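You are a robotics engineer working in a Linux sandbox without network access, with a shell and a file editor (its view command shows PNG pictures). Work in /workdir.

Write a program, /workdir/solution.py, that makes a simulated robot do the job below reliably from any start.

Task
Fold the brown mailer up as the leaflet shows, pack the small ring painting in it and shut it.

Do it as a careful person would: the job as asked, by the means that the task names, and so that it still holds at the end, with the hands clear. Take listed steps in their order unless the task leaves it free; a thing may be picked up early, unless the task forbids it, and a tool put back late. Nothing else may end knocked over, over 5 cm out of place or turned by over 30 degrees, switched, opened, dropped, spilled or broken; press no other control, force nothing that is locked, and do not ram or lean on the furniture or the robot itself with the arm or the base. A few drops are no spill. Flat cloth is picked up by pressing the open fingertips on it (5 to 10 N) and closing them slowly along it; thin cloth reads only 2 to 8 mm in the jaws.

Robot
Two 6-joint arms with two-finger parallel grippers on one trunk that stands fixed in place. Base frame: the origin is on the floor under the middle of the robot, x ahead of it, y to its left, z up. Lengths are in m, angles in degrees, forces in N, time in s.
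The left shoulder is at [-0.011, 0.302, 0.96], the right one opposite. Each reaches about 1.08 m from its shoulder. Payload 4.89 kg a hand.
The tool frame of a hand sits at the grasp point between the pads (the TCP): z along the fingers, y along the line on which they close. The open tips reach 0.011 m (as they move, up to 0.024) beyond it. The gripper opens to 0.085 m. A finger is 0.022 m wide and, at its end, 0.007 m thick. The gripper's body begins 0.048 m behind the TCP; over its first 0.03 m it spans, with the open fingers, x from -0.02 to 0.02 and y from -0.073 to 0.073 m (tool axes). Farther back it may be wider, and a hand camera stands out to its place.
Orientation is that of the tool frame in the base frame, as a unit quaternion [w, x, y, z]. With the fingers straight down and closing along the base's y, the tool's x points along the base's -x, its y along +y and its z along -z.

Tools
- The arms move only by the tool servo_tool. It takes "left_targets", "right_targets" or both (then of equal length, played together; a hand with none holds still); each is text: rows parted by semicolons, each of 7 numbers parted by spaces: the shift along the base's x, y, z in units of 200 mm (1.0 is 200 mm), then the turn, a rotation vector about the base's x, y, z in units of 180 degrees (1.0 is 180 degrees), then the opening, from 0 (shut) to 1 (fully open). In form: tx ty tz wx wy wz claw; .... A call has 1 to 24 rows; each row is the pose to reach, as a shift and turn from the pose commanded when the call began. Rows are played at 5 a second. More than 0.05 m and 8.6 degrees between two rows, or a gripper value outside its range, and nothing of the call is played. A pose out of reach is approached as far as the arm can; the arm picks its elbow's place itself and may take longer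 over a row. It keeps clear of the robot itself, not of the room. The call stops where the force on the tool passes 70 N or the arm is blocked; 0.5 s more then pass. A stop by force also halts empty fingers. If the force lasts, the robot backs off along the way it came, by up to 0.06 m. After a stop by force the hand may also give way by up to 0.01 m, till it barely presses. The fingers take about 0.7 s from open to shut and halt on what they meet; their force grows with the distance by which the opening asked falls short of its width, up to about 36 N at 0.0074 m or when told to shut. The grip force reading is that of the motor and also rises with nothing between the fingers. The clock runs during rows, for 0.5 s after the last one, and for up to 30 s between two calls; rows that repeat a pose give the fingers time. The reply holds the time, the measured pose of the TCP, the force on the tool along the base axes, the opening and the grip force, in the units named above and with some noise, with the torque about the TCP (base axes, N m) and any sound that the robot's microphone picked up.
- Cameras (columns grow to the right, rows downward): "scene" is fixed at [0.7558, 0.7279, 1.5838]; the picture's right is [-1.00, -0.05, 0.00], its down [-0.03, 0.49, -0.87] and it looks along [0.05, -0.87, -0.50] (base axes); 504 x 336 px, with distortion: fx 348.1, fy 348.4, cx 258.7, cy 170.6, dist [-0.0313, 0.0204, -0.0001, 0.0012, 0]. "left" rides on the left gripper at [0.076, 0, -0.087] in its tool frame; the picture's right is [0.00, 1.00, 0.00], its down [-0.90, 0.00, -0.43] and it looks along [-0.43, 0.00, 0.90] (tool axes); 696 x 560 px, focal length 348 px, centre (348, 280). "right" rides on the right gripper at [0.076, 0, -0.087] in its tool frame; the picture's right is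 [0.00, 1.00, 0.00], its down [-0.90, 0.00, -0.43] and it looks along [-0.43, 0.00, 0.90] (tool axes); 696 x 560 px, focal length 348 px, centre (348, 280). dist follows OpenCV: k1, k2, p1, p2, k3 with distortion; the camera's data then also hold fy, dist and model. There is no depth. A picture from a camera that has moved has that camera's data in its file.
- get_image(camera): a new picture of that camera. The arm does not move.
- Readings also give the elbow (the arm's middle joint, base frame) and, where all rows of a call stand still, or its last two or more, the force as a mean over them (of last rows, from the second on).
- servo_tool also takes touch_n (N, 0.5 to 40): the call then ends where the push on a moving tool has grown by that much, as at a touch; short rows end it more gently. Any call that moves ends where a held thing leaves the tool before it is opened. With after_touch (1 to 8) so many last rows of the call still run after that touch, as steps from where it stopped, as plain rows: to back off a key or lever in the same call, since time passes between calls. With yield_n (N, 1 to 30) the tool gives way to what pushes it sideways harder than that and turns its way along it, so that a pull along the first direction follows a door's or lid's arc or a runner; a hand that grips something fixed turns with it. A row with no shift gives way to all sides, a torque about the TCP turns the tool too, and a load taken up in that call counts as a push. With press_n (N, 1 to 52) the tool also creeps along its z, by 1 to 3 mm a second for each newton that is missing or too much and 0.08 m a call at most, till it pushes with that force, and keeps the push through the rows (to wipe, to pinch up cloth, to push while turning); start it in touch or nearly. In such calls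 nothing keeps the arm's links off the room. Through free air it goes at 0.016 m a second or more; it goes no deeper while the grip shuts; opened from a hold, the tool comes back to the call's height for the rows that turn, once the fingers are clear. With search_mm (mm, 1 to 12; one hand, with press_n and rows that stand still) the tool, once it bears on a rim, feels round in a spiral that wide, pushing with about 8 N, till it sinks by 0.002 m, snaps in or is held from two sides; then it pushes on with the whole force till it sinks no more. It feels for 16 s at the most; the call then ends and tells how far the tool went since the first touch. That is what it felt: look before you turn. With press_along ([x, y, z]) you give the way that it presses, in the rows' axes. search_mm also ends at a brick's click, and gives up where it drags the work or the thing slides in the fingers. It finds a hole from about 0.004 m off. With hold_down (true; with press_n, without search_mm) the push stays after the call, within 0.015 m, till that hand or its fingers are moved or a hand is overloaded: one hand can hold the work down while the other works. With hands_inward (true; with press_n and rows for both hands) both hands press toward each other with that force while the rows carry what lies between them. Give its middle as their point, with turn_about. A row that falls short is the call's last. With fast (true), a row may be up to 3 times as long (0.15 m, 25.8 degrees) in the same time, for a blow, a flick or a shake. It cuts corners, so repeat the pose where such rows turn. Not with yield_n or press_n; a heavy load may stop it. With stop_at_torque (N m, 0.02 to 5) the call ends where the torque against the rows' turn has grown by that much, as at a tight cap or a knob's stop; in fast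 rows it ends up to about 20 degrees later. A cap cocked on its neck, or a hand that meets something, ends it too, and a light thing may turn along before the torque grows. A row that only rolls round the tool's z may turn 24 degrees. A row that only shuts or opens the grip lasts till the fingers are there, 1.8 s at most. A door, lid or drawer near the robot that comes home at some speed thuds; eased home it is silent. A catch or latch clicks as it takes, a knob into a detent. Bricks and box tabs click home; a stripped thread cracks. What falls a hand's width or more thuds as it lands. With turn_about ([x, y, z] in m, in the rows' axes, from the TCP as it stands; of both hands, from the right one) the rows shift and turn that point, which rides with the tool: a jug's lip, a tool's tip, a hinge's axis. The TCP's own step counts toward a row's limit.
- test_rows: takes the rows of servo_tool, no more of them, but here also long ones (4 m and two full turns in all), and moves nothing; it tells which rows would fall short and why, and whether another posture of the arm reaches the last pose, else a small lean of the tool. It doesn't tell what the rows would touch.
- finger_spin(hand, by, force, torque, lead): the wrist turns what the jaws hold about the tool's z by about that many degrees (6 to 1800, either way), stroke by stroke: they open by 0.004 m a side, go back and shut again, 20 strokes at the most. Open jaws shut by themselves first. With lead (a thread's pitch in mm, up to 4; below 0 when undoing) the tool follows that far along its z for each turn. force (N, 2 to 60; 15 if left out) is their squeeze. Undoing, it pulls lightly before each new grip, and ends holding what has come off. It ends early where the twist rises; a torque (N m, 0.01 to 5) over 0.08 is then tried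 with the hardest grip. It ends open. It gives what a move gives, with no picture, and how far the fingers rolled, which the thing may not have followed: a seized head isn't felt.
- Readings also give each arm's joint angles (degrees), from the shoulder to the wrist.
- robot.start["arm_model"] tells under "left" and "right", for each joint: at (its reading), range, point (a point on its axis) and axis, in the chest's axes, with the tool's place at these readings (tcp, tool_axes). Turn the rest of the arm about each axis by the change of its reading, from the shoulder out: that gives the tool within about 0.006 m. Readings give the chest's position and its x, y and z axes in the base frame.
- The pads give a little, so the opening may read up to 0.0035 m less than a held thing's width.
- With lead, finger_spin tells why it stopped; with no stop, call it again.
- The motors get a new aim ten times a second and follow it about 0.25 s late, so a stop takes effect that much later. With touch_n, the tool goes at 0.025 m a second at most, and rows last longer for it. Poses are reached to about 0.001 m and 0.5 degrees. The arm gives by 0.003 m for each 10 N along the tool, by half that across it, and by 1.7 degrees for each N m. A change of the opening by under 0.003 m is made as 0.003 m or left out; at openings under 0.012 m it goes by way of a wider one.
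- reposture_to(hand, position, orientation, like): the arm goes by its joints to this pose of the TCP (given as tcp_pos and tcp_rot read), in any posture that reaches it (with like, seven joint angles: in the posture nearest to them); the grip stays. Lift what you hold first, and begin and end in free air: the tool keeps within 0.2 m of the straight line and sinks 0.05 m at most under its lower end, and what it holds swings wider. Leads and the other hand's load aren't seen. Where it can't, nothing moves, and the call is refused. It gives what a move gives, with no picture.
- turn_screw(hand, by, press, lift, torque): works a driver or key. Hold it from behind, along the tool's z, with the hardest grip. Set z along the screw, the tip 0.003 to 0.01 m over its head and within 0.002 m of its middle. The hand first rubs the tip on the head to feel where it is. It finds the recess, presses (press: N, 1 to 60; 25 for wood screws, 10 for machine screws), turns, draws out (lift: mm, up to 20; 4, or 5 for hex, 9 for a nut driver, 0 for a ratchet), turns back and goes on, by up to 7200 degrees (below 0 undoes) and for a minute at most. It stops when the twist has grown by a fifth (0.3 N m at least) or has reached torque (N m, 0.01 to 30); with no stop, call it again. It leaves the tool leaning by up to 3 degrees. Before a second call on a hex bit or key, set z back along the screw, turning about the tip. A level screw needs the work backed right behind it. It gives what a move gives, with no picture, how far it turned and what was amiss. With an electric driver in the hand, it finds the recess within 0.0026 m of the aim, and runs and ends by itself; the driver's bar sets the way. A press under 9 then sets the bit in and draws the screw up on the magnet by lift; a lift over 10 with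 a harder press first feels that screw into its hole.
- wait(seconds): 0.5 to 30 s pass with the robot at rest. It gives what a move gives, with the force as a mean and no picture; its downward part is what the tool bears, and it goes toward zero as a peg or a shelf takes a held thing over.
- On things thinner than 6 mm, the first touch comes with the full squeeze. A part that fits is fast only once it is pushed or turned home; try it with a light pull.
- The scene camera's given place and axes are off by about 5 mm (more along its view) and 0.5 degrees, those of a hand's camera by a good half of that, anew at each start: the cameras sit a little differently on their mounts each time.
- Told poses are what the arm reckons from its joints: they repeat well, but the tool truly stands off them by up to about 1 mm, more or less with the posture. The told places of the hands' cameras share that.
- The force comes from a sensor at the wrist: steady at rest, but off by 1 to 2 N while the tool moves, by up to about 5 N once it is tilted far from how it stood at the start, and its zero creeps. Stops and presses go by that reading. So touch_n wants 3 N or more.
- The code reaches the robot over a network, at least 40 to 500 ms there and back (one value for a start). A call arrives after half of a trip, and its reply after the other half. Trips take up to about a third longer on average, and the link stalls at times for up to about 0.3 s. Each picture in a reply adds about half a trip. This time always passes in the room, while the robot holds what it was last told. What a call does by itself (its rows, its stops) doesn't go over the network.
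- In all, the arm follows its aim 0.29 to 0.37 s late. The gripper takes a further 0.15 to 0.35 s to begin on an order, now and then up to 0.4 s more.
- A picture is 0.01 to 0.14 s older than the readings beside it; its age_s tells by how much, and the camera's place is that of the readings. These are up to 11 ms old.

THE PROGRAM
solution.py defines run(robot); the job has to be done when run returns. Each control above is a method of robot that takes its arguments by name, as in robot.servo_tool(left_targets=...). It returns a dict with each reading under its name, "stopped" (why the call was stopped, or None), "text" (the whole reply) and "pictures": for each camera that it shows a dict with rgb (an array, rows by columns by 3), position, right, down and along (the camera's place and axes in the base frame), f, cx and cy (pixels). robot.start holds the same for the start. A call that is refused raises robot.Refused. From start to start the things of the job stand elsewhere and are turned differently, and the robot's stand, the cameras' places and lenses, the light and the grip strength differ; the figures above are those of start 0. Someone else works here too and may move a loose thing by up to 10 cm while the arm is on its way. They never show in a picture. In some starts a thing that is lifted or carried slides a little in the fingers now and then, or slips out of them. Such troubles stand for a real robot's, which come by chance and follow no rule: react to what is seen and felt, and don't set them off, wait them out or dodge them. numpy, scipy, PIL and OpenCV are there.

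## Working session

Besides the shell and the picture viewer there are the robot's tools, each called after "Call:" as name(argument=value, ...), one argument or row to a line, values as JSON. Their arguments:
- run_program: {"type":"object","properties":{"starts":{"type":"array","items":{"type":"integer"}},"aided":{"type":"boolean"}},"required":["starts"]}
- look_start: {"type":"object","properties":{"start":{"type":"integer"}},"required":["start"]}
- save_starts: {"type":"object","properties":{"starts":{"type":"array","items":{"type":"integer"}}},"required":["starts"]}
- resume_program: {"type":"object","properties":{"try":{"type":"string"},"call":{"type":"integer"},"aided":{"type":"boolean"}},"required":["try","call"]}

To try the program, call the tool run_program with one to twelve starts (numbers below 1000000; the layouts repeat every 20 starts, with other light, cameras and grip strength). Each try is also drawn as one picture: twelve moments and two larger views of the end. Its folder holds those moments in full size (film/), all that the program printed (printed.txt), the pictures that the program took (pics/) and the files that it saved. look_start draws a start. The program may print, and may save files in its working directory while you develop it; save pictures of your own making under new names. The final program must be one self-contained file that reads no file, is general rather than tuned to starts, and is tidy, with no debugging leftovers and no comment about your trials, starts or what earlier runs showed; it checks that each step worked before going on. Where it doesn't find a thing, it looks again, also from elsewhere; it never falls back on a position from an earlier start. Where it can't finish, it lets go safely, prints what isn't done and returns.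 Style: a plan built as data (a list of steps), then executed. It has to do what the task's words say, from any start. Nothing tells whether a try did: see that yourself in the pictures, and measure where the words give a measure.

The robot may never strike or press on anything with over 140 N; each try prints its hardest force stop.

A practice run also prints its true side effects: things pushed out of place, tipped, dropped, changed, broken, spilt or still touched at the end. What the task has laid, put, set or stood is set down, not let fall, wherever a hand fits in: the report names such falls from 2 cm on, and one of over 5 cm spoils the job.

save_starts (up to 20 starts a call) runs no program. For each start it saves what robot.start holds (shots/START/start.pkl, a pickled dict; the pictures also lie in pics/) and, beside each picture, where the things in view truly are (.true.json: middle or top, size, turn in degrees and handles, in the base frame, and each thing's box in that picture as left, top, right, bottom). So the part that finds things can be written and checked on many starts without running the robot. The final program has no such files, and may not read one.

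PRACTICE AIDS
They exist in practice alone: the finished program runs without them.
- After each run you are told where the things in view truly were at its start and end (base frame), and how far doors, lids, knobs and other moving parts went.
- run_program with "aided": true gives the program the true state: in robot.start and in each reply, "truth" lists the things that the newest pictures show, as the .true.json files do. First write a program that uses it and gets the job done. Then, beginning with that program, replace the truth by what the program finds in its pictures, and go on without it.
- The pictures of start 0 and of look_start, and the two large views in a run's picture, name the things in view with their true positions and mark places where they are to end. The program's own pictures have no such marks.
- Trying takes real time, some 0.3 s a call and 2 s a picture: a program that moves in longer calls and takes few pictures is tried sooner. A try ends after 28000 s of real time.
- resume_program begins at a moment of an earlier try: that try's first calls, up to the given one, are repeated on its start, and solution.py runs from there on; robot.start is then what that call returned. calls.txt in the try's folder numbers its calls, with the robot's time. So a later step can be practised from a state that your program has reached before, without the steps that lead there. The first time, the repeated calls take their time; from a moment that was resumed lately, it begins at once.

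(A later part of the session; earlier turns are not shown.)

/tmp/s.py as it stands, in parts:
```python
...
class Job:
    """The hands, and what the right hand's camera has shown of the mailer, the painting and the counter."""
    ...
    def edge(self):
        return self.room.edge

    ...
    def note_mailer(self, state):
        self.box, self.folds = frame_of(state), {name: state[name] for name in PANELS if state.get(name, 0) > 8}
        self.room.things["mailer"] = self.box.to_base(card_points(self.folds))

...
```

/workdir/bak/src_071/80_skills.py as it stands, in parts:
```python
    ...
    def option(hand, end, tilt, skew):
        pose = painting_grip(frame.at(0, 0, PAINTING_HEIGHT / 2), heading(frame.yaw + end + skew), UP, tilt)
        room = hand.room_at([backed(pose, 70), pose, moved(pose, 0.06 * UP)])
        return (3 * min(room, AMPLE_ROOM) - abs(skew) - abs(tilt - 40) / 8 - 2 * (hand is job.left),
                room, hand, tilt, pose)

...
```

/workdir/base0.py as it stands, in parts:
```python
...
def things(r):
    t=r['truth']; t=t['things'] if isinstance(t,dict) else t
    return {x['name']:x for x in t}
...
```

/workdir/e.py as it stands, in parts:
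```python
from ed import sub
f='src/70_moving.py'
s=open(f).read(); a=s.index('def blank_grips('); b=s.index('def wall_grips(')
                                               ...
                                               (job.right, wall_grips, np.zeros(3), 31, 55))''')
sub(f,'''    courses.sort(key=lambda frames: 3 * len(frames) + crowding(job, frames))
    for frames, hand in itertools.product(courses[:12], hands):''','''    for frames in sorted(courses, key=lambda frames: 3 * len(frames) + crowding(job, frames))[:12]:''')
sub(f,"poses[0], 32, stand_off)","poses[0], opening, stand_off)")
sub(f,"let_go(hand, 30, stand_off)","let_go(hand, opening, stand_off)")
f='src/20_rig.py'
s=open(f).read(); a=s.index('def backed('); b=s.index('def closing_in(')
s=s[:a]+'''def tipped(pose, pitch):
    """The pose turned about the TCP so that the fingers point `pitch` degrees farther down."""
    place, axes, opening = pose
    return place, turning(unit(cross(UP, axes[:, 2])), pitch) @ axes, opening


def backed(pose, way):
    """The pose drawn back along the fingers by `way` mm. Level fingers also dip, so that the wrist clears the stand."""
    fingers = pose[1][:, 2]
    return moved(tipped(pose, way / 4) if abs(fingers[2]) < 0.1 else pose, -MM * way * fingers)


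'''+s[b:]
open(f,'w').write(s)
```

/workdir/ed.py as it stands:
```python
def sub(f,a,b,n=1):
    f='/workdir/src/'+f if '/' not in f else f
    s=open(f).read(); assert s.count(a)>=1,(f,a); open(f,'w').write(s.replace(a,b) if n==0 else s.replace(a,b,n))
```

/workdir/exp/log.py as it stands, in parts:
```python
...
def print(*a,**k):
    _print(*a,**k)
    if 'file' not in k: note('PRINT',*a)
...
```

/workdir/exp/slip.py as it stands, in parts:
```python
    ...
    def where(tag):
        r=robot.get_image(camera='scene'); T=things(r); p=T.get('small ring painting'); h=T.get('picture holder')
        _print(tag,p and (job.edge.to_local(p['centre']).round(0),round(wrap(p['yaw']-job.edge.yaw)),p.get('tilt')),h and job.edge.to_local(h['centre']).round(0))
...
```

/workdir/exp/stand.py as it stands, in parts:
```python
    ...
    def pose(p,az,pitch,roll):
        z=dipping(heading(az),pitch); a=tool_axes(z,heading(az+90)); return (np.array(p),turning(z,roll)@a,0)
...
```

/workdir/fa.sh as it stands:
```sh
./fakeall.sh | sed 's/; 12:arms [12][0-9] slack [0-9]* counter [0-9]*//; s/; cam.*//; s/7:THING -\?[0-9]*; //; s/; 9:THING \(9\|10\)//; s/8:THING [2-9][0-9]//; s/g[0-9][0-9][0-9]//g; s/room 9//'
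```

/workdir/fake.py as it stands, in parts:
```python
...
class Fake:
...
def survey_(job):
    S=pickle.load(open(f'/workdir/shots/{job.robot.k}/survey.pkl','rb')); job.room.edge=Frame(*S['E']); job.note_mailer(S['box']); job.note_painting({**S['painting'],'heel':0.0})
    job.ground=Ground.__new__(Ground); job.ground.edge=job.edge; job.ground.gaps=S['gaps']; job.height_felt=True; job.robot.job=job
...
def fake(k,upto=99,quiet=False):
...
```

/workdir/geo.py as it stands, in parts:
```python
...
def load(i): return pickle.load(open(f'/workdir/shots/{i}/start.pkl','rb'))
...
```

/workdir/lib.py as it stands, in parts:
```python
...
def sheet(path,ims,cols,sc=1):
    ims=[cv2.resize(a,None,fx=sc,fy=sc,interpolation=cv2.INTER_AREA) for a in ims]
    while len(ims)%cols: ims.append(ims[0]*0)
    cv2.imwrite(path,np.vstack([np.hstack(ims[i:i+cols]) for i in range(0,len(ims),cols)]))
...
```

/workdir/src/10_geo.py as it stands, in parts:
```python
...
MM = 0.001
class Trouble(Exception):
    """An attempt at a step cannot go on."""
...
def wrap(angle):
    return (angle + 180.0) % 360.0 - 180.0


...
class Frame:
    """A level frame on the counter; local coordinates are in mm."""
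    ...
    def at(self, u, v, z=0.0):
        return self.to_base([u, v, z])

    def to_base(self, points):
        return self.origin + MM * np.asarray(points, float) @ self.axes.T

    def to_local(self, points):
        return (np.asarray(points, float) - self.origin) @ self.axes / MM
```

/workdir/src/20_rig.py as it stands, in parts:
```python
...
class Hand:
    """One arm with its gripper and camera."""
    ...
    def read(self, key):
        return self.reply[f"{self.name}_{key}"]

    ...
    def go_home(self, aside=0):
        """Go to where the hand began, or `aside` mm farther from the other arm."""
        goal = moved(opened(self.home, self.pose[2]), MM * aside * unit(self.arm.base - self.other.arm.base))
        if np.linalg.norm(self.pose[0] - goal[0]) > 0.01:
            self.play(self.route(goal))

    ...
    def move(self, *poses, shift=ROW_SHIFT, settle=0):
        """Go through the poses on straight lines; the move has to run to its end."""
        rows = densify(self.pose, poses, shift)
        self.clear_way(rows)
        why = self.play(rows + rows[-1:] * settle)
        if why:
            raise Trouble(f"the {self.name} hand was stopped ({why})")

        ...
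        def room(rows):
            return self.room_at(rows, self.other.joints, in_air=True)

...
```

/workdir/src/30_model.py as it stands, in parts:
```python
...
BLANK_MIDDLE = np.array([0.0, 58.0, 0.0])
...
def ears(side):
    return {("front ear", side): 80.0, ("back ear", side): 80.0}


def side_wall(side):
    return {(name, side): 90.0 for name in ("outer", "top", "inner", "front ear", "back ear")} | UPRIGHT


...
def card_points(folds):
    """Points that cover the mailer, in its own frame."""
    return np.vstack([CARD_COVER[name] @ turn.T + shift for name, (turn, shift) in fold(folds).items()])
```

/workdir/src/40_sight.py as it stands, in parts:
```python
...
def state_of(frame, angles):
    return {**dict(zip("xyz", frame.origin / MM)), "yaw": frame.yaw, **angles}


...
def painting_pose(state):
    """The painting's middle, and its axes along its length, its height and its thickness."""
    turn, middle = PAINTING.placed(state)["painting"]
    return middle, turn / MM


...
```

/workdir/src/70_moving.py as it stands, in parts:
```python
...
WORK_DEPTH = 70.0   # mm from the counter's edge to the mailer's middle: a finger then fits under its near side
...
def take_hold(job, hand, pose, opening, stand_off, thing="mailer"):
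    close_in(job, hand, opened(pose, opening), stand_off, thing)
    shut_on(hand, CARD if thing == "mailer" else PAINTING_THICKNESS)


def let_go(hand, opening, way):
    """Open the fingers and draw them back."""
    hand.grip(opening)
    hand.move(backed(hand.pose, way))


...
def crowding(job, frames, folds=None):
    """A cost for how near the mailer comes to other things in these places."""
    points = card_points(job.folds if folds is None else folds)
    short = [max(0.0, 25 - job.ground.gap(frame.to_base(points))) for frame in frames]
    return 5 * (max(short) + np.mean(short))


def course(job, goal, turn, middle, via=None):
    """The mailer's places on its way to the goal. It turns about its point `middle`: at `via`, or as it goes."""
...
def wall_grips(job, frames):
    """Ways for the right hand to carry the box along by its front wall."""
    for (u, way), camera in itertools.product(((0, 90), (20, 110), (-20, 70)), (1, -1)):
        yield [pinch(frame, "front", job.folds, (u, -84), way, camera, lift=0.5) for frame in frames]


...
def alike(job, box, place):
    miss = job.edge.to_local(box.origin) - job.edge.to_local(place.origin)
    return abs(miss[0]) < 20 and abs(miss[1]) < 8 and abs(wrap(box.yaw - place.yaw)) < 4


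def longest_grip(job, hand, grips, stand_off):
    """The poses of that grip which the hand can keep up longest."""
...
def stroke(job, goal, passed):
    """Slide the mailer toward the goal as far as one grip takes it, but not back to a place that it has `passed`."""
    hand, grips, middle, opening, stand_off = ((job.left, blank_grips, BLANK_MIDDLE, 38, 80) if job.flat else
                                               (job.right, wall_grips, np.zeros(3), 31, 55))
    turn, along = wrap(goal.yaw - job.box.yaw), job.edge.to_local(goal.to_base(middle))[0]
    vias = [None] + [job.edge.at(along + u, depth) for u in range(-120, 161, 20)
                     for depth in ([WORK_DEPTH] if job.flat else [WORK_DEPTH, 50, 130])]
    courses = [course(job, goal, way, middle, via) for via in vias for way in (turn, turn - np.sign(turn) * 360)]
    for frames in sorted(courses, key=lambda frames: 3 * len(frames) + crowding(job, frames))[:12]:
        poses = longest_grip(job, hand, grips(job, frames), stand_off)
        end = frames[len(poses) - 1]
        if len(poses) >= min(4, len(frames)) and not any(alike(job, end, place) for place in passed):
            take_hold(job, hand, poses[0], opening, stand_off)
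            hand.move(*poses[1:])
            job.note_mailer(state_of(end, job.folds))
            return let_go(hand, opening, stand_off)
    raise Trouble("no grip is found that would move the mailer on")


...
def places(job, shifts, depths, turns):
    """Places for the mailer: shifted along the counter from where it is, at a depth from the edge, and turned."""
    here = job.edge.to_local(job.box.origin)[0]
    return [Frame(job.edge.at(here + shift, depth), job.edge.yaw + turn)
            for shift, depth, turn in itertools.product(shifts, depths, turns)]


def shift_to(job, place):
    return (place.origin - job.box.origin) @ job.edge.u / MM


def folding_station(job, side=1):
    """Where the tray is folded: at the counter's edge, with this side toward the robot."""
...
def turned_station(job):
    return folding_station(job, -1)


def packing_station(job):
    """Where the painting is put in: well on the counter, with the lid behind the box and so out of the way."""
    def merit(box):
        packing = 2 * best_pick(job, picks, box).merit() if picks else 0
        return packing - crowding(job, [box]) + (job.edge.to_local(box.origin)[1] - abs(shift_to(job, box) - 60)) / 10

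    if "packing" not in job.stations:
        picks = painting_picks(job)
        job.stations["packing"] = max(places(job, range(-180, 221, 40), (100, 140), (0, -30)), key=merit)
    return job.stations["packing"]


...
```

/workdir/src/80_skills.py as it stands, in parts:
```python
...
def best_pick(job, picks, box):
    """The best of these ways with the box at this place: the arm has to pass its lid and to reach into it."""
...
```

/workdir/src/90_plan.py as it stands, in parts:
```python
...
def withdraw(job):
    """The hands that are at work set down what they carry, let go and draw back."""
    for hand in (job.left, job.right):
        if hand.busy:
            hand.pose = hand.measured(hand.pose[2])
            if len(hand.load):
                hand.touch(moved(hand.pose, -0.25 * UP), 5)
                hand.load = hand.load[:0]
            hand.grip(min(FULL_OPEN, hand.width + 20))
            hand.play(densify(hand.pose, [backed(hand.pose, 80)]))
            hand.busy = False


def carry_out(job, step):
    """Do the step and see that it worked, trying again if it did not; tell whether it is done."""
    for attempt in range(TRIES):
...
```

```bash
cd /workdir && cat > s13a.py <<'EOF'
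exec(open('fake.py').read().split("if __name")[0])
k=13; r=Fake(k); r.k=k; r.notes=[]; job=Job(r); survey_(job)
r.gap=r.slack=r.cg=r.tg=r.sg=r.og=r.og2=999
st=folding_station(job); f=lambda x:'(%d,%d,%d)'%(*job.edge.to_local(x.origin)[:2],wrap(x.yaw-job.edge.yaw))
print('station',f(st),'edge',job.edge.origin,job.edge.yaw,'box',f(job.box),'painting',job.edge.to_local(painting_pose(job.painting)[0]).round())
folds={'front':72,'back':64,**ears(1)}
b=Frame([0.744,-0.168,job.edge.origin[2]],114); print('failed at',f(b))
for place in (st,b):
    job.note_mailer(state_of(place,folds)); goal=turned_station(job); middle=np.zeros(3)
    turn, along = wrap(goal.yaw - job.box.yaw), job.edge.to_local(goal.to_base(middle))[0]
    vias = [None] + [job.edge.at(along + u, depth) for u in range(-120, 161, 20) for depth in [WORK_DEPTH, 50, 130]]
    courses = [(course(job, goal, way, middle, via),via,way) for via in vias for way in (turn, turn - np.sign(turn) * 360)]
    for frames,via,way in sorted(courses, key=lambda c: 3 * len(c[0]) + crowding(job, c[0]))[:24]:
        poses = longest_grip(job, job.right, wall_grips(job, frames), 55)
        print(None if via is None else job.edge.to_local(via)[:2].round(),round(way),len(frames),'crowd %.0f'%crowding(job,frames),len(poses),f(frames[len(poses)-1]))
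    print()
EOF
./py s13a.py
```

```text
station (-67,70,-90) edge [ 0.647  -0.1669  0.911 ] -135.00223090929035 box (-67,218,-127) painting [-367.  203.   56.]
failed at (-67,69,-110)
None -180 27 crowd 0 2 (-67,70,-96)
None 180 27 crowd 0 27 (-67,70,90)
[-67.  70.] -180 27 crowd 0 2 (-67,70,-96)
[-67.  70.] 180 27 crowd 0 27 (-67,70,90)
[-87.  70.] -180 29 crowd 0 2 (-87,69,-90)
[-87.  70.] 180 29 crowd 0 29 (-67,70,90)
[-67.  50.] -180 29 crowd 0 3 (-67,50,-96)
[-67.  50.] 180 29 crowd 0 6 (-67,50,-62)
[-107.   70.] -180 31 crowd 0 2 (-87,70,-90)
[-107.   70.] 180 31 crowd 0 2 (-87,70,-90)
[-87.  50.] -180 31 crowd 0 3 (-87,49,-90)
[-87.  50.] 180 31 crowd 0 7 (-87,49,-62)
[-47.  70.] -180 31 crowd 0 5 (-47,69,-103)
[-47.  70.] 180 31 crowd 0 31 (-67,70,90)
[-47.  50.] -180 31 crowd 0 6 (-47,49,-110)
[-47.  50.] 180 31 crowd 0 7 (-47,49,-62)
[-27.  70.] -180 31 crowd 0 7 (-27,70,-117)
[-27.  70.] 180 31 crowd 0 31 (-67,70,90)
[-107.   50.] -180 33 crowd 0 3 (-94,56,-90)
[-107.   50.] 180 33 crowd 0 3 (-94,56,-90)
[-67. 130.] -180 33 crowd 0 4 (-67,129,-90)
[-67. 130.] 180 33 crowd 0 33 (-67,70,90)
[-27.  50.] -180 33 crowd 0 8 (-27,50,-117)
[-27.  50.] 180 33 crowd 0 8 (-27,50,-62)

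None -159 24 crowd 0 0 (-67,70,90)
[-67.  70.] -159 25 crowd 0 0 (-67,70,90)
[-87.  70.] -159 26 crowd 0 0 (-67,70,90)
[-67.  50.] -159 26 crowd 0 0 (-67,70,90)
[-107.   70.] -159 28 crowd 0 0 (-67,70,90)
[-87.  50.] -159 28 crowd 0 0 (-67,70,90)
[-47.  70.] -159 28 crowd 0 0 (-67,70,90)
[-47.  50.] -159 28 crowd 0 0 (-67,70,90)
[-27.  70.] -159 29 crowd 0 0 (-67,70,90)
None 201 30 crowd 0 0 (-67,70,90)
[-107.   50.] -159 30 crowd 0 0 (-67,70,90)
[-27.  50.] -159 30 crowd 0 0 (-67,70,90)
[-67.  70.] 201 31 crowd 0 0 (-67,70,90)
[-67. 130.] -159 31 crowd 0 0 (-67,70,90)
[-127.   50.] -159 32 crowd 0 0 (-67,70,90)
[-87.  70.] 201 32 crowd 0 0 (-67,70,90)
[-87. 130.] -159 32 crowd 0 0 (-67,70,90)
[-67.  50.] 201 32 crowd 0 0 (-67,70,90)
[-47. 130.] -159 32 crowd 0 0 (-67,70,90)
[-27. 130.] -159 32 crowd 0 0 (-67,70,90)
[-7. 70.] -159 32 crowd 0 0 (-67,70,90)
[-7. 50.] -159 32 crowd 0 0 (-67,70,90)
[13. 70.] -159 33 crowd 0 0 (-67,70,90)
[-107.   70.] 201 34 crowd 0 0 (-67,70,90)
```

View /workdir/runs/118_start213/film.png

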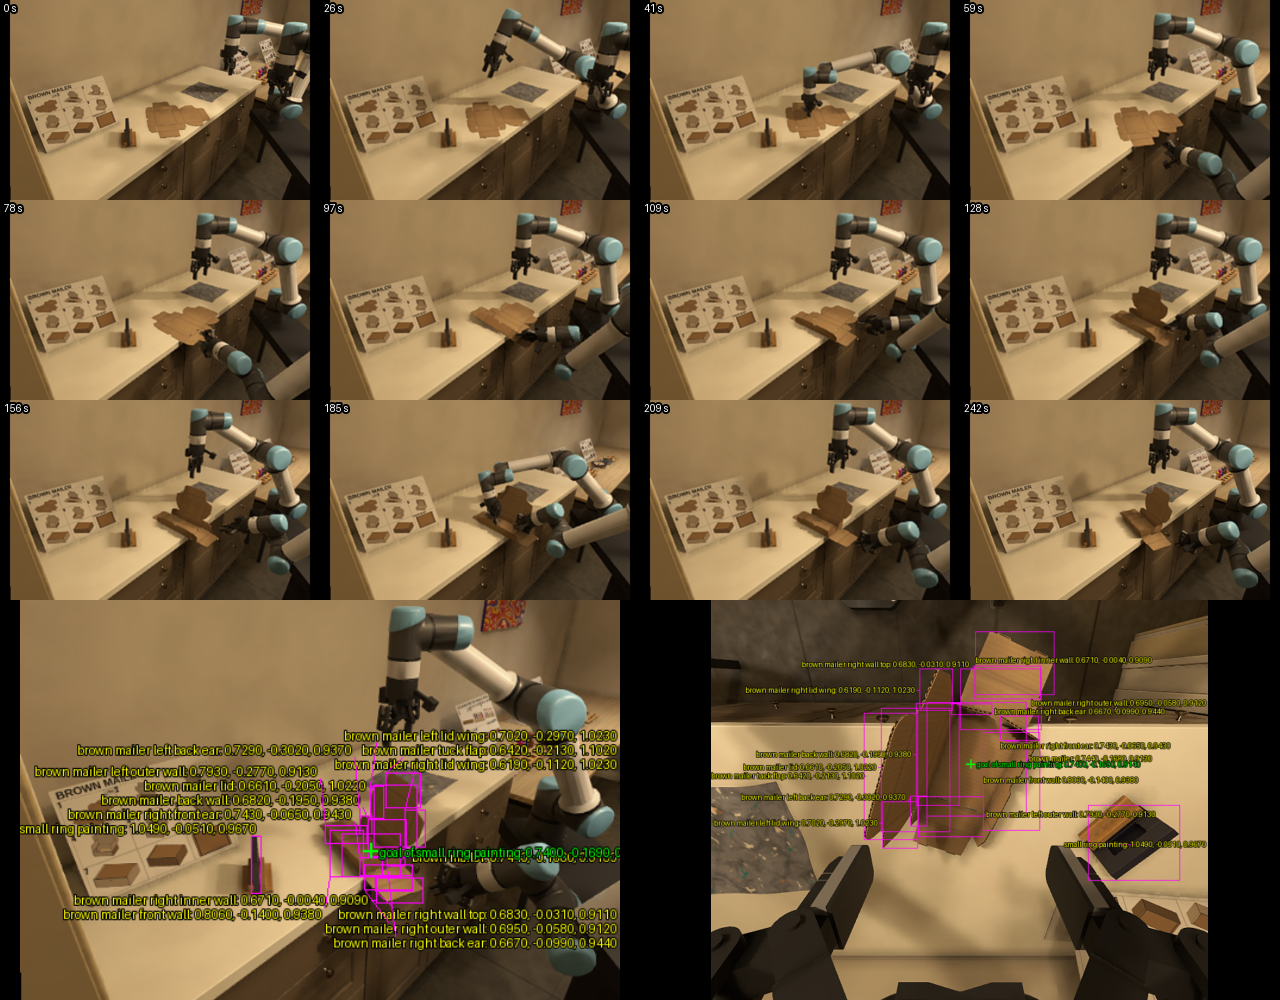

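```bash
cd /workdir && grep -H "left the tool\|no longer\|slipped" runs/*/printed.txt | cut -c1-200 | tail -40; ls runs/118_start214/pics | head -60; sed -n 88,125p runs/118_start214/calls.txt | tr '\n' ';'
```

```text
runs/014_start2/printed.txt:fast 20    t42 r tip [16.4 36.8  3.2] w85.5 F [ 3.8 -1.1  6.4]  ([0.722, -0.3, 0.912], -132.0, 0) {'stopped in row 2 (right hand)': 'the held thing left the tool; the comma
runs/019_start2/printed.txt:<run_path>.Trouble: the left hand was stopped (stopped in row 4 (left hand): the held thing left the tool; the commanded pose is now the measured one)
runs/021_start2/printed.txt:<run_path>.Trouble: the left hand was stopped (stopped in row 3 (left hand): the held thing left the tool; the commanded pose is now the measured one)
runs/022_start2/printed.txt:closing    t147 l tip [77.8 -8.1 24.2] w43.3 F [-2.2 -0.5  2. ] back 80, front 80, R back ear 89, R front ear 89, R inner 106, R outer 89, R top 47 ([0.692, -0.219, 0.912],
runs/085_start11/printed.txt:stand the painting in the box: the left hand was stopped (stopped in row 5 (left hand): the held thing left the tool; the commanded pose is now the measured one)
runs/089_start1/printed.txt:fold the other two ears in: the mailer is no longer where it was
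runs/091_start35/printed.txt:stand the painting in the box: the painting is no longer where it was
runs/118_start211/printed.txt:stand the painting in the box: the left hand was stopped (stopped in row 5 (left hand): the held thing left the tool; the commanded pose is now the measured one)
runs/118_start214/printed.txt:fold the other two ears in: the mailer is no longer where it was
runs/118_start219/printed.txt:stand the painting in the box: the right hand was stopped (stopped in row 3 (right hand): the held thing left the tool; the commanded pose is now the measured one)
000_left.json
000_left.png
000_right.json
000_right.png
000_scene.json
000_scene.png
003_right.json
003_right.png
005_right.json
005_right.png
008_right.json
008_right.png
010_right.json
010_right.png
013_right.json
013_right.png
015_right.json
015_right.png
018_right.json
018_right.png
030_right.json
030_right.png
033_right.json
033_right.png
042_right.json
042_right.png
045_right.json
045_right.png
054_right.json
054_right.png
058_right.json
058_right.png
072_right.json
072_right.png
074_right.json
074_right.png
087_right.json
087_right.png
091_right.json
091_right.png
100_right.json
100_right.png
104_right.json
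104_right.png
126_right.json
126_right.png
129_right.json
129_right.png
135_right.json
135_right.png
146_right.json
146_right.png
171_right.json
171_right.png
175_right.json
175_right.png
203_right.json
203_right.png
206_right.json
206_right.png
88 216.7 s servo_tool;89 218.4 s servo_tool;90 223.4 s servo_tool;91 228.1 s servo_tool;92 229.6 s servo_tool;93 230.9 s servo_tool;94 232.2 s servo_tool;95 233.6 s servo_tool;96 239.0 s servo_tool;97 241.3 s servo_tool;98 241.5 s get_image;99 248.3 s servo_tool;100 249.8 s servo_tool;101 250.0 s get_image;102 252.3 s servo_tool;103 253.6 s servo_tool;104 259.0 s servo_tool;105 260.5 s servo_tool;106 260.7 s get_image;107 267.4 s servo_tool;108 268.9 s servo_tool;109 272.0 s servo_tool;110 274.1 s servo_tool;111 279.5 s servo_tool;112 281.8 s servo_tool;113 283.7 s servo_tool;114 285.0 s servo_tool;115 287.9 s servo_tool;116 288.2 s get_image;117 293.8 s servo_tool;118 296.1 s servo_tool;119 297.4 s servo_tool;120 300.7 s servo_tool;121 302.2 s servo_tool;122 304.4 s servo_tool;123 309.7 s servo_tool;124 311.4 s servo_tool;125 315.5 s servo_tool;
```

```bash
cd /workdir && ls runs/118_start214/pics/*.png | xargs -n1 basename | tr '\n' ' '; grep get_image runs/118_start214/calls.txt | tr '\n' ';' | sed 's/ s get_image//g'; cat runs/118_start214/pics/100_right.json | head -c 600
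```

```text
000_left.png 000_right.png 000_scene.png 003_right.png 005_right.png 008_right.png 010_right.png 013_right.png 015_right.png 018_right.png 030_right.png 033_right.png 042_right.png 045_right.png 054_right.png 058_right.png 072_right.png 074_right.png 087_right.png 091_right.png 100_right.png 104_right.png 126_right.png 129_right.png 135_right.png 146_right.png 171_right.png 175_right.png 203_right.png 206_right.png 215_right.png 219_right.png 244_right.png 246_right.png 254_right.png 256_right.png 258_right.png 260_right.png 273_right.png 275_right.png 290_right.png 292_right.png 300_right.png 303_right.png 314_right.png 318_right.png 330_right.png 334_right.png 338_right.png 351_right.png 354_right.png 374_right.png 376_right.png 2 6.9;4 10.9;6 14.5;8 19.0;10 28.1;12 31.4;14 40.0;23 59.0;25 65.8;32 80.7;34 83.9;41 97.0;44 105.2;54 130.9;56 135.8;66 161.1;69 169.4;77 186.4;80 194.5;98 241.5;101 250.0;106 260.7;116 288.2;137 347.4;141 357.6;166 419.4;169 428.7;177 447.3;180 455.4;203 513.6;205 528.2;212 543.9;214 546.7;216 550.0;218 557.2;230 586.6;232 590.6;246 618.0;248 623.7;255 638.2;258 645.7;268 672.7;272 684.2;283 713.6;287 725.1;291 732.2;303 760.0;306 767.6;325 802.3;327 806.6;{"position": [0.5754, -0.1489, 1.3656], "right": [0.707, 0.7072, 0.0044], "down": [0.6371, -0.6394, 0.4304], "along": [0.3072, -0.3015, -0.9027], "f": 347.5, "cx": 348.0, "cy": 280.0, "age_s": 0.05}
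```

```bash
cd /workdir && python3 -c "
from PIL import Image
ims=[Image.open(f'runs/118_start214/pics/{n}_right.png').resize((464,373)) for n in (126,129,135)]
o=Image.new('RGB',(464*3,373))
for i,m in enumerate(ims): o.paste(m,(464*i,0))
o.save('v/p.png')"; grep -n "def agreement" -A16 src/40_sight.py
```

```text
362:def agreement(view, evidence, shape, state):
363-    """The share of the shape's silhouette that has the thing just inside it and something else just outside.
364-
365-    Deep shade can pass for card, so the mailer also agrees where it is clearly browner than what lies outside.
366-    """
367-    chosen, pixels, normals = shape.silhouette(view, state)
368-    depths = (shape.rim(state)[0][chosen] - view.told_place) @ view.told_axes[:, 2]
369-    steps = normals * (6 * MM * view.focal / np.maximum(depths, 0.05))[:, None]
370-    inside, outside = sample(evidence, pixels - steps), sample(evidence, pixels + steps)
371-    browner = sample(view.tint, pixels - steps) - sample(view.tint, pixels + steps)
372-    agrees = (inside - outside > 1) | ((inside > 0) & (browner > 0.12) & (shape is MAILER))
373-    shown = (inside != 0) & (outside != 0)
374-    return agrees[shown].mean() if shown.sum() > 30 else 1.0
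375-
376-
377-def leaning_painting(box, u=0.0, v=-BASE_V):
378-    """The state of the painting when it leans on the front wall, with the middle of its upper edge at u, v."""
```

View /workdir/v/p.png

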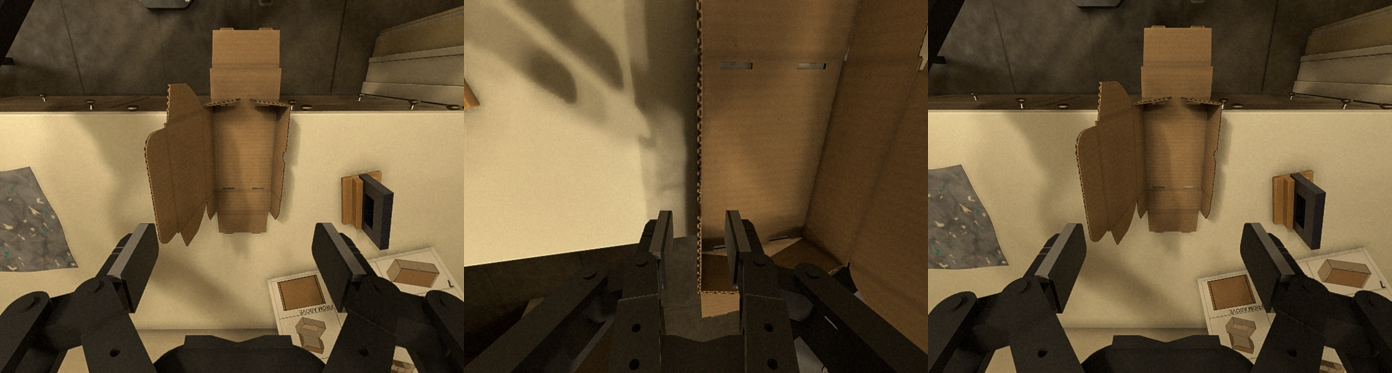

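```bash
cd /workdir && cat > e1.py <<'EOF'
from ed import *
sub('src/70_moving.py','''    """Slide the mailer toward the goal as far as one grip takes it, but not back to a place that it has `passed`."""
    hand, grips, middle, opening, stand_off = ((job.left, blank_grips, BLANK_MIDDLE, 38, 80) if job.flat else
                                               (job.right, wall_grips, np.zeros(3), 31, 55))
''','''    """Slide the mailer toward the goal as far as one grip takes it, but not back to a place that it has `passed`."""
    hands, grips, middle, opening, stand_off = (([job.left], blank_grips, BLANK_MIDDLE, 38, 80) if job.flat else
                                                ([job.right, job.left], wall_grips, np.zeros(3), 31, 55))
''')
sub('src/70_moving.py','''    for frames in sorted(courses, key=lambda frames: 3 * len(frames) + crowding(job, frames))[:12]:
        poses = longest_grip(job, hand, grips(job, frames), stand_off)
        end = frames[len(poses) - 1]
        if len(poses) >= min(4, len(frames)) and not any(alike(job, end, place) for place in passed):
            take_hold(job, hand, poses[0], opening, stand_off)
            hand.move(*poses[1:])
            job.note_mailer(state_of(end, job.folds))
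            return let_go(hand, opening, stand_off)
    raise Trouble("no grip is found that would move the mailer on")
''','''    courses.sort(key=lambda frames: 3 * len(frames) + crowding(job, frames))
    for hand in hands:
        options = []
        for frames in courses[:16]:
            poses = longest_grip(job, hand, grips(job, frames), stand_off)
            end, remaining = frames[len(poses) - 1], len(frames) - len(poses)
            if len(poses) >= min(4, len(frames)) and not any(alike(job, end, place) for place in passed):
                options.append((3 * len(frames) + crowding(job, frames) + 3 * remaining, poses, end))
                if job.flat or not remaining:
                    break
        if options:
            _, poses, end = min(options, key=lambda option: option[0])
            take_hold(job, hand, poses[0], opening, stand_off)
            hand.move(*poses[1:])
            job.note_mailer(state_of(end, job.folds))
            return let_go(hand, opening, stand_off)
        hand.go_home()
    raise Trouble("no grip is found that would move the mailer on")
''')
sub('src/70_moving.py','''    """Where the painting is put in: well on the counter, with the lid behind the box and so out of the way."""
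    def merit(box):
        packing = 2 * best_pick(job, picks, box).merit() if picks else 0
        return packing - crowding(job, [box]) + (job.edge.to_local(box.origin)[1] - abs(shift_to(job, box) - 60)) / 10
''','''    """Where the painting is put in: far enough from the edge that it cannot fall off, and with the lid behind."""
    def merit(box):
        packing = 2 * best_pick(job, picks, box).merit() if picks else 0
        return packing - crowding(job, [box]) + job.edge.to_local(box.origin)[1] / 4 - abs(shift_to(job, box) - 60) / 10
''')
sub('src/70_moving.py','''places(job, range(-180, 221, 40), (100, 140), (0, -30)), key=merit)''','''places(job, range(-180, 221, 40), (100, 140, 180, 220), (0, -30)), key=merit)''')
sub('src/90_plan.py','''    """The hands that are at work set down what they carry, let go and draw back."""''','''    """The hands that are at work set down what they carry, let go and draw back; the left one clears the view."""''')
sub('src/90_plan.py','''            hand.busy = False

''','''            hand.busy = False
    if job.edge and job.edge.to_local(job.left.pose[0])[1] > 0:
        job.left.go_home()

''')
EOF
python3 e1.py && cat lib.py | head -20 && cat py && time bash fa.sh
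```

```text
import glob
for _f in sorted(glob.glob('/workdir/src/[1-9]*.py'))+['/workdir/devlib.py']: exec(compile(open(_f).read(),_f,'exec'))
class Still:
    def __init__(s,k): s.start=startdata(k)
def hands(k):
    r=Still(k); room=Room(); L=Hand(r,'left',room); R=Hand(r,'right',room); L.other=R; R.other=L; return r,room,L,R
def overlay(view,rgb,shape,state,evidence=None):
    im=np.clip(rgb[...,::-1]*min(2.2,200/np.percentile(rgb,95)),0,255).astype(np.uint8).copy(); im[~view.seen]//=2; im[~view.seen,0]+=60
    if state:
        ch,px,n=shape.silhouette(view,state); off=find_edges(view,evidence,px,n,3) if evidence is not None else np.zeros(len(px))
        for p,o in zip(px,off): cv2.circle(im,(int(round(p[0])),int(round(p[1]))),1,(0,255,0) if abs(o)<1.5 else (0,0,255),-1)
    return im
def sheet(path,ims,cols,sc=1):
    ims=[cv2.resize(a,None,fx=sc,fy=sc,interpolation=cv2.INTER_AREA) for a in ims]
    while len(ims)%cols: ims.append(ims[0]*0)
    cv2.imwrite(path,np.vstack([np.hstack(ims[i:i+cols]) for i in range(0,len(ims),cols)]))
def logged(run,k):
    "the views that a try logged, with hands that stand as they stood"
    r,room,L,R=hands(k); out=[]
    for e in pickle.load(open(f'/workdir/runs/{run}_start{k}/log.pkl','rb')):
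#!/bin/bash
cd /workdir; PYTHONPATH=/workdir:$PYTHONPATH exec python3 "$@"
0 t=592 cpu 15 l(-51,70,-90)g93 r(-51,69,90)g67 r(-51,69,-90) r(-31,140,0)g97 Pr70/56 room 8 r(88,70,60) | 8:THING 5
1 t=603 cpu 21 l(10,63,-83)g62 l(5,69,-90)g66 r(5,69,90)g23 r(5,69,-90) r(65,219,0) Pr30/50  r(95,69,60) | 
2 t=598 cpu 19 l(1,50,-70) l(6,70,-90) r(6,70,90) r(6,70,-90) r(66,220,0) Pr30/50  r(96,70,60) | 7:THING 9
3 t=599 cpu 20 l(34,49,-69) l(20,70,-90) r(20,70,90)g97 r(20,70,-90) r(80,220,0) Pr30/50  r(80,70,60) | 7:THING 10
4 t=623 cpu 20 l(46,15,19) l(3,37,-55) l(5,70,-90) r(5,70,90) r(5,70,-90) r(65,220,-30) Pr40/50  r(95,70,60) | 
5 t=602 cpu 19 l(42,49,-69)g92 l(22,70,-90) r(22,70,90)g59 r(22,70,-90) r(82,219,0) Pr30/50  r(82,70,60) | 
6 t=603 cpu 21 l(-7,19,-29)g68 l(-2,69,-90)g26 r(-2,69,90) r(-2,69,-90) r(57,220,0) Pr40/50  r(87,69,60) | 2:OWN -10/34; 
7 t=598 cpu 25 l(2,56,-76) l(10,70,-90) r(10,70,90)g87 r(10,70,-90) r(70,219,0) Pr30/50  r(100,69,60) | 2:OWN 4/53; 7:THING 10
8 t=584 cpu 17 l(-62,70,-90)g87 r(-62,70,90)g75 r(-62,70,-90) r(-2,220,0) Pr40/68  r(87,69,60) | 
9 t=598 cpu 18 l(416,11,-20) l(409,33,-60)g60 l(422,63,-93)g39 l(427,69,-100)g38 r(427,69,80) r(427,69,-100) r(487,220,0) Pl40/68  r(637,50,30)g28 | 2:OWN -12/46; 3:OWN -30/40
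10 t=598 cpu 18 l(8,70,-90) r(8,69,90) r(8,69,-90) r(68,219,0) Pr40/50  r(158,70,75) | 
11 t=601 cpu 19 l(13,70,-90) r(13,70,90) r(13,70,-90) r(-86,180,-30)g90 Pl50/50  r(93,70,60) | 7:THING 9
12 t=598 cpu 20 l(36,37,-56)g44 l(11,70,-90)g62 r(11,69,90)g20 r(11,69,-90) r(111,219,0) Pr40/56  r(111,70,60) | 7:THING 9
13 t=604 cpu 9 l(-67,70,-90)g94 r(-67,70,90) r(-67,70,-90) r(-7,179,-30) Pl70/85 room 6 r(82,69,60) | 7:THING 8
14 t=596 cpu 22 l(18,50,-69)g78 l(14,69,-90) r(14,69,90)g62 r(14,69,-90) r(74,220,0) Pr30/50  r(104,69,60) | 7:THING 10
15 t=587 cpu 14 l(8,70,-90)g90 r(8,69,90)g55 r(8,69,-90) r(68,220,-30) Pr40/56  r(98,70,60) | 
16 t=616 cpu 20 l(13,49,-69) l(4,70,-90) r(4,70,90) r(4,70,-90) r(-15,180,-30)g73 Pl60/50  r(104,70,60) | 7:THING 10
17 t=583 cpu 20 l(-52,69,-90) r(-52,69,90) r(-52,69,-90) r(7,220,0) Pr40/50  r(97,70,60) | 2:OWN -26/43; 
18 t=586 cpu 16 l(15,70,-90)g86 r(15,69,90)g43 r(15,69,-90) r(75,219,-30) Pr40/50  r(105,69,60) | 
19 t=608 cpu 24 l(40,16,-22)g64 l(12,63,-83)g94 l(13,70,-90) r(13,70,90)g61 r(13,70,-90) r(73,220,0) Pr30/50  r(103,70,60) | 2:OWN 7/58; 7:THING 10
real	3m16.386s
user	6m16.130s
sys	0m0.124s
```

```bash
cd /workdir && cat > e2.py <<'EOF'
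from ed import *
sub('src/70_moving.py','''    courses.sort(key=lambda frames: 3 * len(frames) + crowding(job, frames))
    for hand in hands:
        options = []
        for frames in courses[:16]:
''','''    rated = sorted(((3 * len(frames) + crowding(job, frames), frames) for frames in courses), key=lambda pair: pair[0])
    for hand in hands:
        options = []
        for cost, frames in rated[:16]:
''')
sub('src/70_moving.py','''options.append((3 * len(frames) + crowding(job, frames) + 3 * remaining, poses, end))''','''options.append((cost + 3 * remaining, poses, end))''')
EOF
python3 e2.py; cat > carry.py <<'EOF'
exec(open('fake.py').read().split("if __name")[0])
_play=Hand.play
def play(h,rows,**k):
    if len(h.load) and rows and len(rows)>2:
        e=h.room.edge; pts=[e.to_local(p[0]+MM*h.load[:,:3]@p[1].T) for p in rows]
        print('   ',h.name,' '.join('(%d,%d,%d)'%(*q.mean(0)[:2],q[:,2].min()) for q in pts[::2]+pts[-1:]))
    return _play(h,rows,**k)
Hand.play=play
for k in map(int,sys.argv[1:]): fake(k,9)
EOF
(./py carry.py 0 1 2 3 4 5 6 7 8 9 > /tmp/c1.txt & ./py carry.py 10 11 12 13 14 15 16 17 18 19 > /tmp/c2.txt; wait); cat /tmp/c1.txt /tmp/c2.txt | sed 's/ t=.*//'
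```

```text
    right (-317,192,21) (-317,192,41) (-317,192,41)
    right (-317,172,94) (-317,132,141) (-253,125,164) (-189,119,188) (-124,113,213) (-59,107,241) (-26,104,210) (-26,104,120) (-26,104,75)
    right (-26,100,58) (-26,93,27) (-26,93,27)
0
    right (-229,138,21) (-229,138,41) (-229,138,41)
    right (-196,143,75) (-130,153,82) (-63,163,90) (3,173,97) (70,184,105) (70,184,75)
    right (70,180,58) (70,172,28) (70,172,28)
1
    right (-311,166,21) (-311,166,41) (-311,166,41)
    right (-311,136,71) (-292,112,70) (-254,122,68) (-216,132,66) (-178,141,67) (-140,149,68) (-102,157,71) (-64,164,76) (-27,170,82) (8,177,92) (44,183,101) (61,185,75) (61,185,75)
    right (61,181,58) (61,174,28) (61,174,28)
2
    right (-290,127,21) (-290,127,41) (-290,127,41)
    right (-290,127,101) (-253,137,95) (-216,144,90) (-178,152,85) (-141,158,81) (-104,164,81) (-67,169,82) (-30,174,86) (5,178,91) (40,182,98) (75,185,105) (75,185,75)
    right (75,181,58) (75,174,28) (75,174,28)
3
    right (-331,129,21) (-331,129,41) (-331,129,41)
    right (-290,136,74) (-206,148,81) (-121,161,89) (-35,174,97) (51,186,105) (51,186,75)
    right (49,183,58) (46,176,27) (46,176,27)
4
    right (-254,106,21) (-254,106,41) (-254,106,41)
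    right (-217,114,75) (-142,131,82) (-66,149,90) (10,166,97) (87,184,105) (87,184,75)
    right (87,180,58) (87,172,28) (87,172,28)
5
    right (-334,131,21) (-334,131,41) (-334,131,41)
    right (-290,137,74) (-201,149,81) (-113,160,89) (-25,172,97) (62,184,105) (62,184,75)
    right (62,180,58) (62,172,27) (62,172,27)
6
    right (-290,99,21) (-290,99,41) (-290,99,41)
    right (-266,107,70) (-218,122,68) (-171,135,68) (-123,147,70) (-77,157,74) (-31,165,80) (12,173,89) (54,181,100) (75,184,75) (75,184,75)
    right (75,180,58) (75,172,28) (75,172,28)
7
    right (-358,141,21) (-358,141,41) (-358,141,41)
    right (-322,145,73) (-249,153,78) (-176,161,83) (-105,170,92) (-34,179,101) (1,183,75) (1,183,75)
    right (1,179,57) (1,171,25) (1,171,25)
8
    left (80,235,21) (80,235,41) (80,235,41)
    left (115,233,75) (185,226,84) (253,218,94) (320,209,106) (386,199,120) (450,189,137) (482,184,110) (482,184,75)
    left (482,180,57) (482,173,25) (482,173,25)
9
    right (-333,116,21) (-333,116,41) (-333,116,41)
    right (-299,122,74) (-231,133,79) (-163,144,85) (-96,156,90) (-28,167,96) (39,178,102) (73,184,75) (73,184,75)
    right (73,180,58) (73,172,27) (73,172,27)
10
    left (-328,188,21) (-328,188,41) (-328,188,41)
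    left (-328,168,94) (-328,128,141) (-314,129,132) (-301,130,123) (-288,130,114) (-276,130,106) (-264,129,97) (-254,129,90) (-243,129,83) (-233,129,77) (-223,128,72) (-213,129,69) (-204,129,65) (-195,131,64) (-185,132,62) (-175,134,63) (-165,136,63) (-154,139,65) (-143,142,67) (-132,145,70) (-120,148,72) (-107,152,75) (-107,152,75)
    left (-109,149,58) (-113,142,27) (-113,142,27)
11
    right (-211,134,21) (-211,134,41) (-211,134,41)
    right (-182,140,71) (-125,151,72) (-68,161,75) (-13,168,81) (39,175,89) (91,181,100) (116,183,75) (116,183,75)
    right (116,180,58) (116,172,27) (116,172,27)
12
    left (-363,206,21) (-363,206,41) (-363,206,41)
    left (-357,205,66) (-346,204,58) (-335,203,53) (-324,201,49) (-313,200,49) (-301,199,51) (-289,197,54) (-276,196,58) (-263,195,51) (-249,194,45) (-235,193,43) (-220,191,45) (-205,190,49) (-190,189,54) (-174,187,61) (-159,186,70) (-144,184,81) (-129,182,93) (-114,179,97) (-100,176,92) (-86,172,83) (-72,168,76) (-59,165,72) (-46,160,71) (-33,156,73) (-27,154,75)
    left (-29,150,58) (-33,144,26) (-33,144,26)
13
    right (-247,188,21) (-247,188,41) (-247,188,41)
    right (-247,188,101) (-204,191,96) (-162,193,91) (-119,194,89) (-77,193,88) (-36,192,90) (3,190,93) (42,187,99) (79,184,105) (79,184,75)
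    right (79,180,58) (79,172,28) (79,172,28)
14
    right (-253,173,21) (-253,173,41) (-253,173,41)
    right (-215,174,75) (-138,178,84) (-61,181,92) (15,184,101) (54,186,75) (54,186,75)
    right (52,183,58) (48,176,27) (48,176,27)
15
    left (-345,113,21) (-345,113,41) (-345,113,41)
    left (-337,112,68) (-322,109,62) (-308,108,58) (-293,105,55) (-279,104,53) (-266,102,52) (-252,100,52) (-239,99,54) (-226,98,55) (-213,97,58) (-200,96,61) (-187,95,64) (-174,95,69) (-160,94,72) (-147,94,77) (-134,94,83) (-120,93,89) (-107,93,96) (-90,93,106) (-72,93,118) (-55,92,130) (-36,92,145) (-36,132,98) (-36,152,75)
    left (-38,149,58) (-42,142,27) (-42,142,27)
16
    right (-377,115,21) (-377,115,41) (-377,115,41)
    right (-333,122,74) (-245,138,79) (-159,153,87) (-73,168,95) (12,184,105) (12,184,75)
    right (12,180,58) (12,172,28) (12,172,28)
17
    right (-239,137,21) (-239,137,41) (-239,137,41)
    right (-201,144,75) (-126,156,84) (-51,168,92) (24,180,101) (62,186,75) (62,186,75)
    right (60,183,58) (56,176,27) (56,176,27)
18
    right (-259,169,21) (-259,169,41) (-259,169,41)
    right (-259,169,101) (-215,176,94) (-171,181,87) (-127,185,85) (-84,186,83) (-41,187,86) (0,186,90) (40,186,97) (78,184,105) (78,184,75)
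    right (78,180,58) (78,172,28) (78,172,28)
19
```

```bash
cd /workdir && grep -n "class Ground" -A42 src/40_sight.py; cat > gm.py <<'EOF'
exec(open('fake.py').read().split("if __name")[0])
ims=[]
P={0:(-31,140,0),1:(65,219,0),2:(66,220,0),3:(80,220,0),4:(65,220,-30),5:(82,219,0),6:(57,220,0),7:(70,219,0),8:(-2,220,0),9:(487,220,0),10:(68,219,0),11:(-86,180,-30),12:(111,219,0),13:(-7,179,-30),14:(74,220,0),15:(68,220,-30),16:(-15,180,-30),17:(7,220,0),18:(75,219,-30),19:(73,220,0)}
import json
for k in range(20):
    r=Fake(k); r.k=k; r.notes=[]; job=Job(r); survey_(job)
    T=json.load(open(glob.glob(f'shots/{k}/pics/*scene.true.json')[0]))
    T=T if isinstance(T,list) else T.get('things',T)
    print(k,[(t['name'][:14],job.edge.to_local(np.array(t.get('centre',t.get('top'))))[:3].round().astype(int).tolist(),np.round(np.array(t['size'])*1000).astype(int).tolist() if 'size' in t else None) for t in T if not t['name'].startswith('brown mailer') and 'painting' not in t['name']][:5])
EOF
./py gm.py
```

```text
413:class Ground:
414-    """A map of the counter's top that tells where other things lie."""
415-
416-    CELL = 10.0     # mm
417-    CORNER = np.array([-700.0, 0.0])
418-
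419-    def __init__(self, edge, views, blank):
420-        """A shadow or a tall thing hides a cell in some views only, so the views vote."""
421-        self.edge = edge
422-        cells = np.moveaxis(np.indices((190, 55)), 0, -1) * self.CELL + self.CORNER
423-        places = edge.to_base(at_height(cells.reshape(-1, 2), 0.0))
424-        votes = np.zeros(len(places))
425-        for view in views:
426-            free = 1 - cv2.dilate(MAILER.mask(view, blank), np.ones((15, 15), np.uint8))
427-            votes += sample(cv2.blur(counter_evidence(view), (7, 7)) * free, view.project(places))
428-        taken = (votes.reshape(cells.shape[:2]) < -0.1) & (cells[..., 1] > 15)
429-        self.gaps = self.CELL * (ndimage.distance_transform_edt(~ndimage.binary_opening(taken, np.ones((3, 3)))) - 0.5)
430-
431-    def gap(self, points):
432-        """The least distance (mm) from these points, seen from above, to anything else on the counter."""
433-        cells = (self.edge.to_local(points)[:, :2] - self.CORNER) / self.CELL
434-        return ndimage.map_coordinates(self.gaps, cells.T, order=1, mode="nearest").min()
0 []
1 []
2 []
3 []
4 [('grey wiping cl', [539, 255, 1], None), ('side cupboard ', [230, 211, -158], None)]
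5 [('grey wiping cl', [588, 256, 1], None)]
6 [('grey wiping cl', [438, 255, 1], None)]
7 []
8 [('grey wiping cl', [437, 258, 1], None)]
9 []
10 [('grey wiping cl', [540, 256, 1], None)]
11 [('grey wiping cl', [537, 259, 1], None)]
12 []
13 []
14 []
15 []
16 [('grey wiping cl', [587, 256, 1], None), ('side cupboard ', [277, 212, -158], None)]
17 []
18 []
19 [('side cupboard ', [381, 212, -158], None)]
```

```bash
cd /workdir && cat > gm.py <<'EOF'
exec(open('fake.py').read().split("if __name")[0])
ims=[]
P={0:(-31,140,0),1:(65,219,0),2:(66,220,0),3:(80,220,0),4:(65,220,-30),5:(82,219,0),6:(57,220,0),7:(70,219,0),8:(-2,220,0),9:(487,220,0),10:(68,219,0),11:(-86,180,-30),12:(111,219,0),13:(-7,179,-30),14:(74,220,0),15:(68,220,-30),16:(-15,180,-30),17:(7,220,0),18:(75,219,-30),19:(73,220,0)}
for k in range(20):
    r=Fake(k); r.k=k; r.notes=[]; job=Job(r); survey_(job)
    g=job.ground.gaps; im=np.dstack([np.where(g.T[::-1]<0,60,230).astype(np.uint8)]*3); im=cv2.resize(im,None,fx=2,fy=2,interpolation=cv2.INTER_NEAREST)
    b=Frame(job.edge.at(*P[k][:2]),job.edge.yaw+P[k][2])
    folds={'front':88,'back':88,**ears(1),**ears(-1),**side_wall(1),**side_wall(-1)}
    for pts,c in ((b.to_base(card_points(folds)),(0,120,200)),(job.room.things['painting'],(255,0,0))):
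        for p in job.edge.to_local(pts): cv2.circle(im,(int((p[0]+700)/5),int(109-p[1]/5)),0,c,-1)
    cv2.putText(im,str(k),(3,105),0,0.4,(0,0,255)); im[0]=0; im[:,0]=0; ims.append(im)
sheet('v/p.png',ims,4)
EOF
./py gm.py
```

```text
(no output)
```

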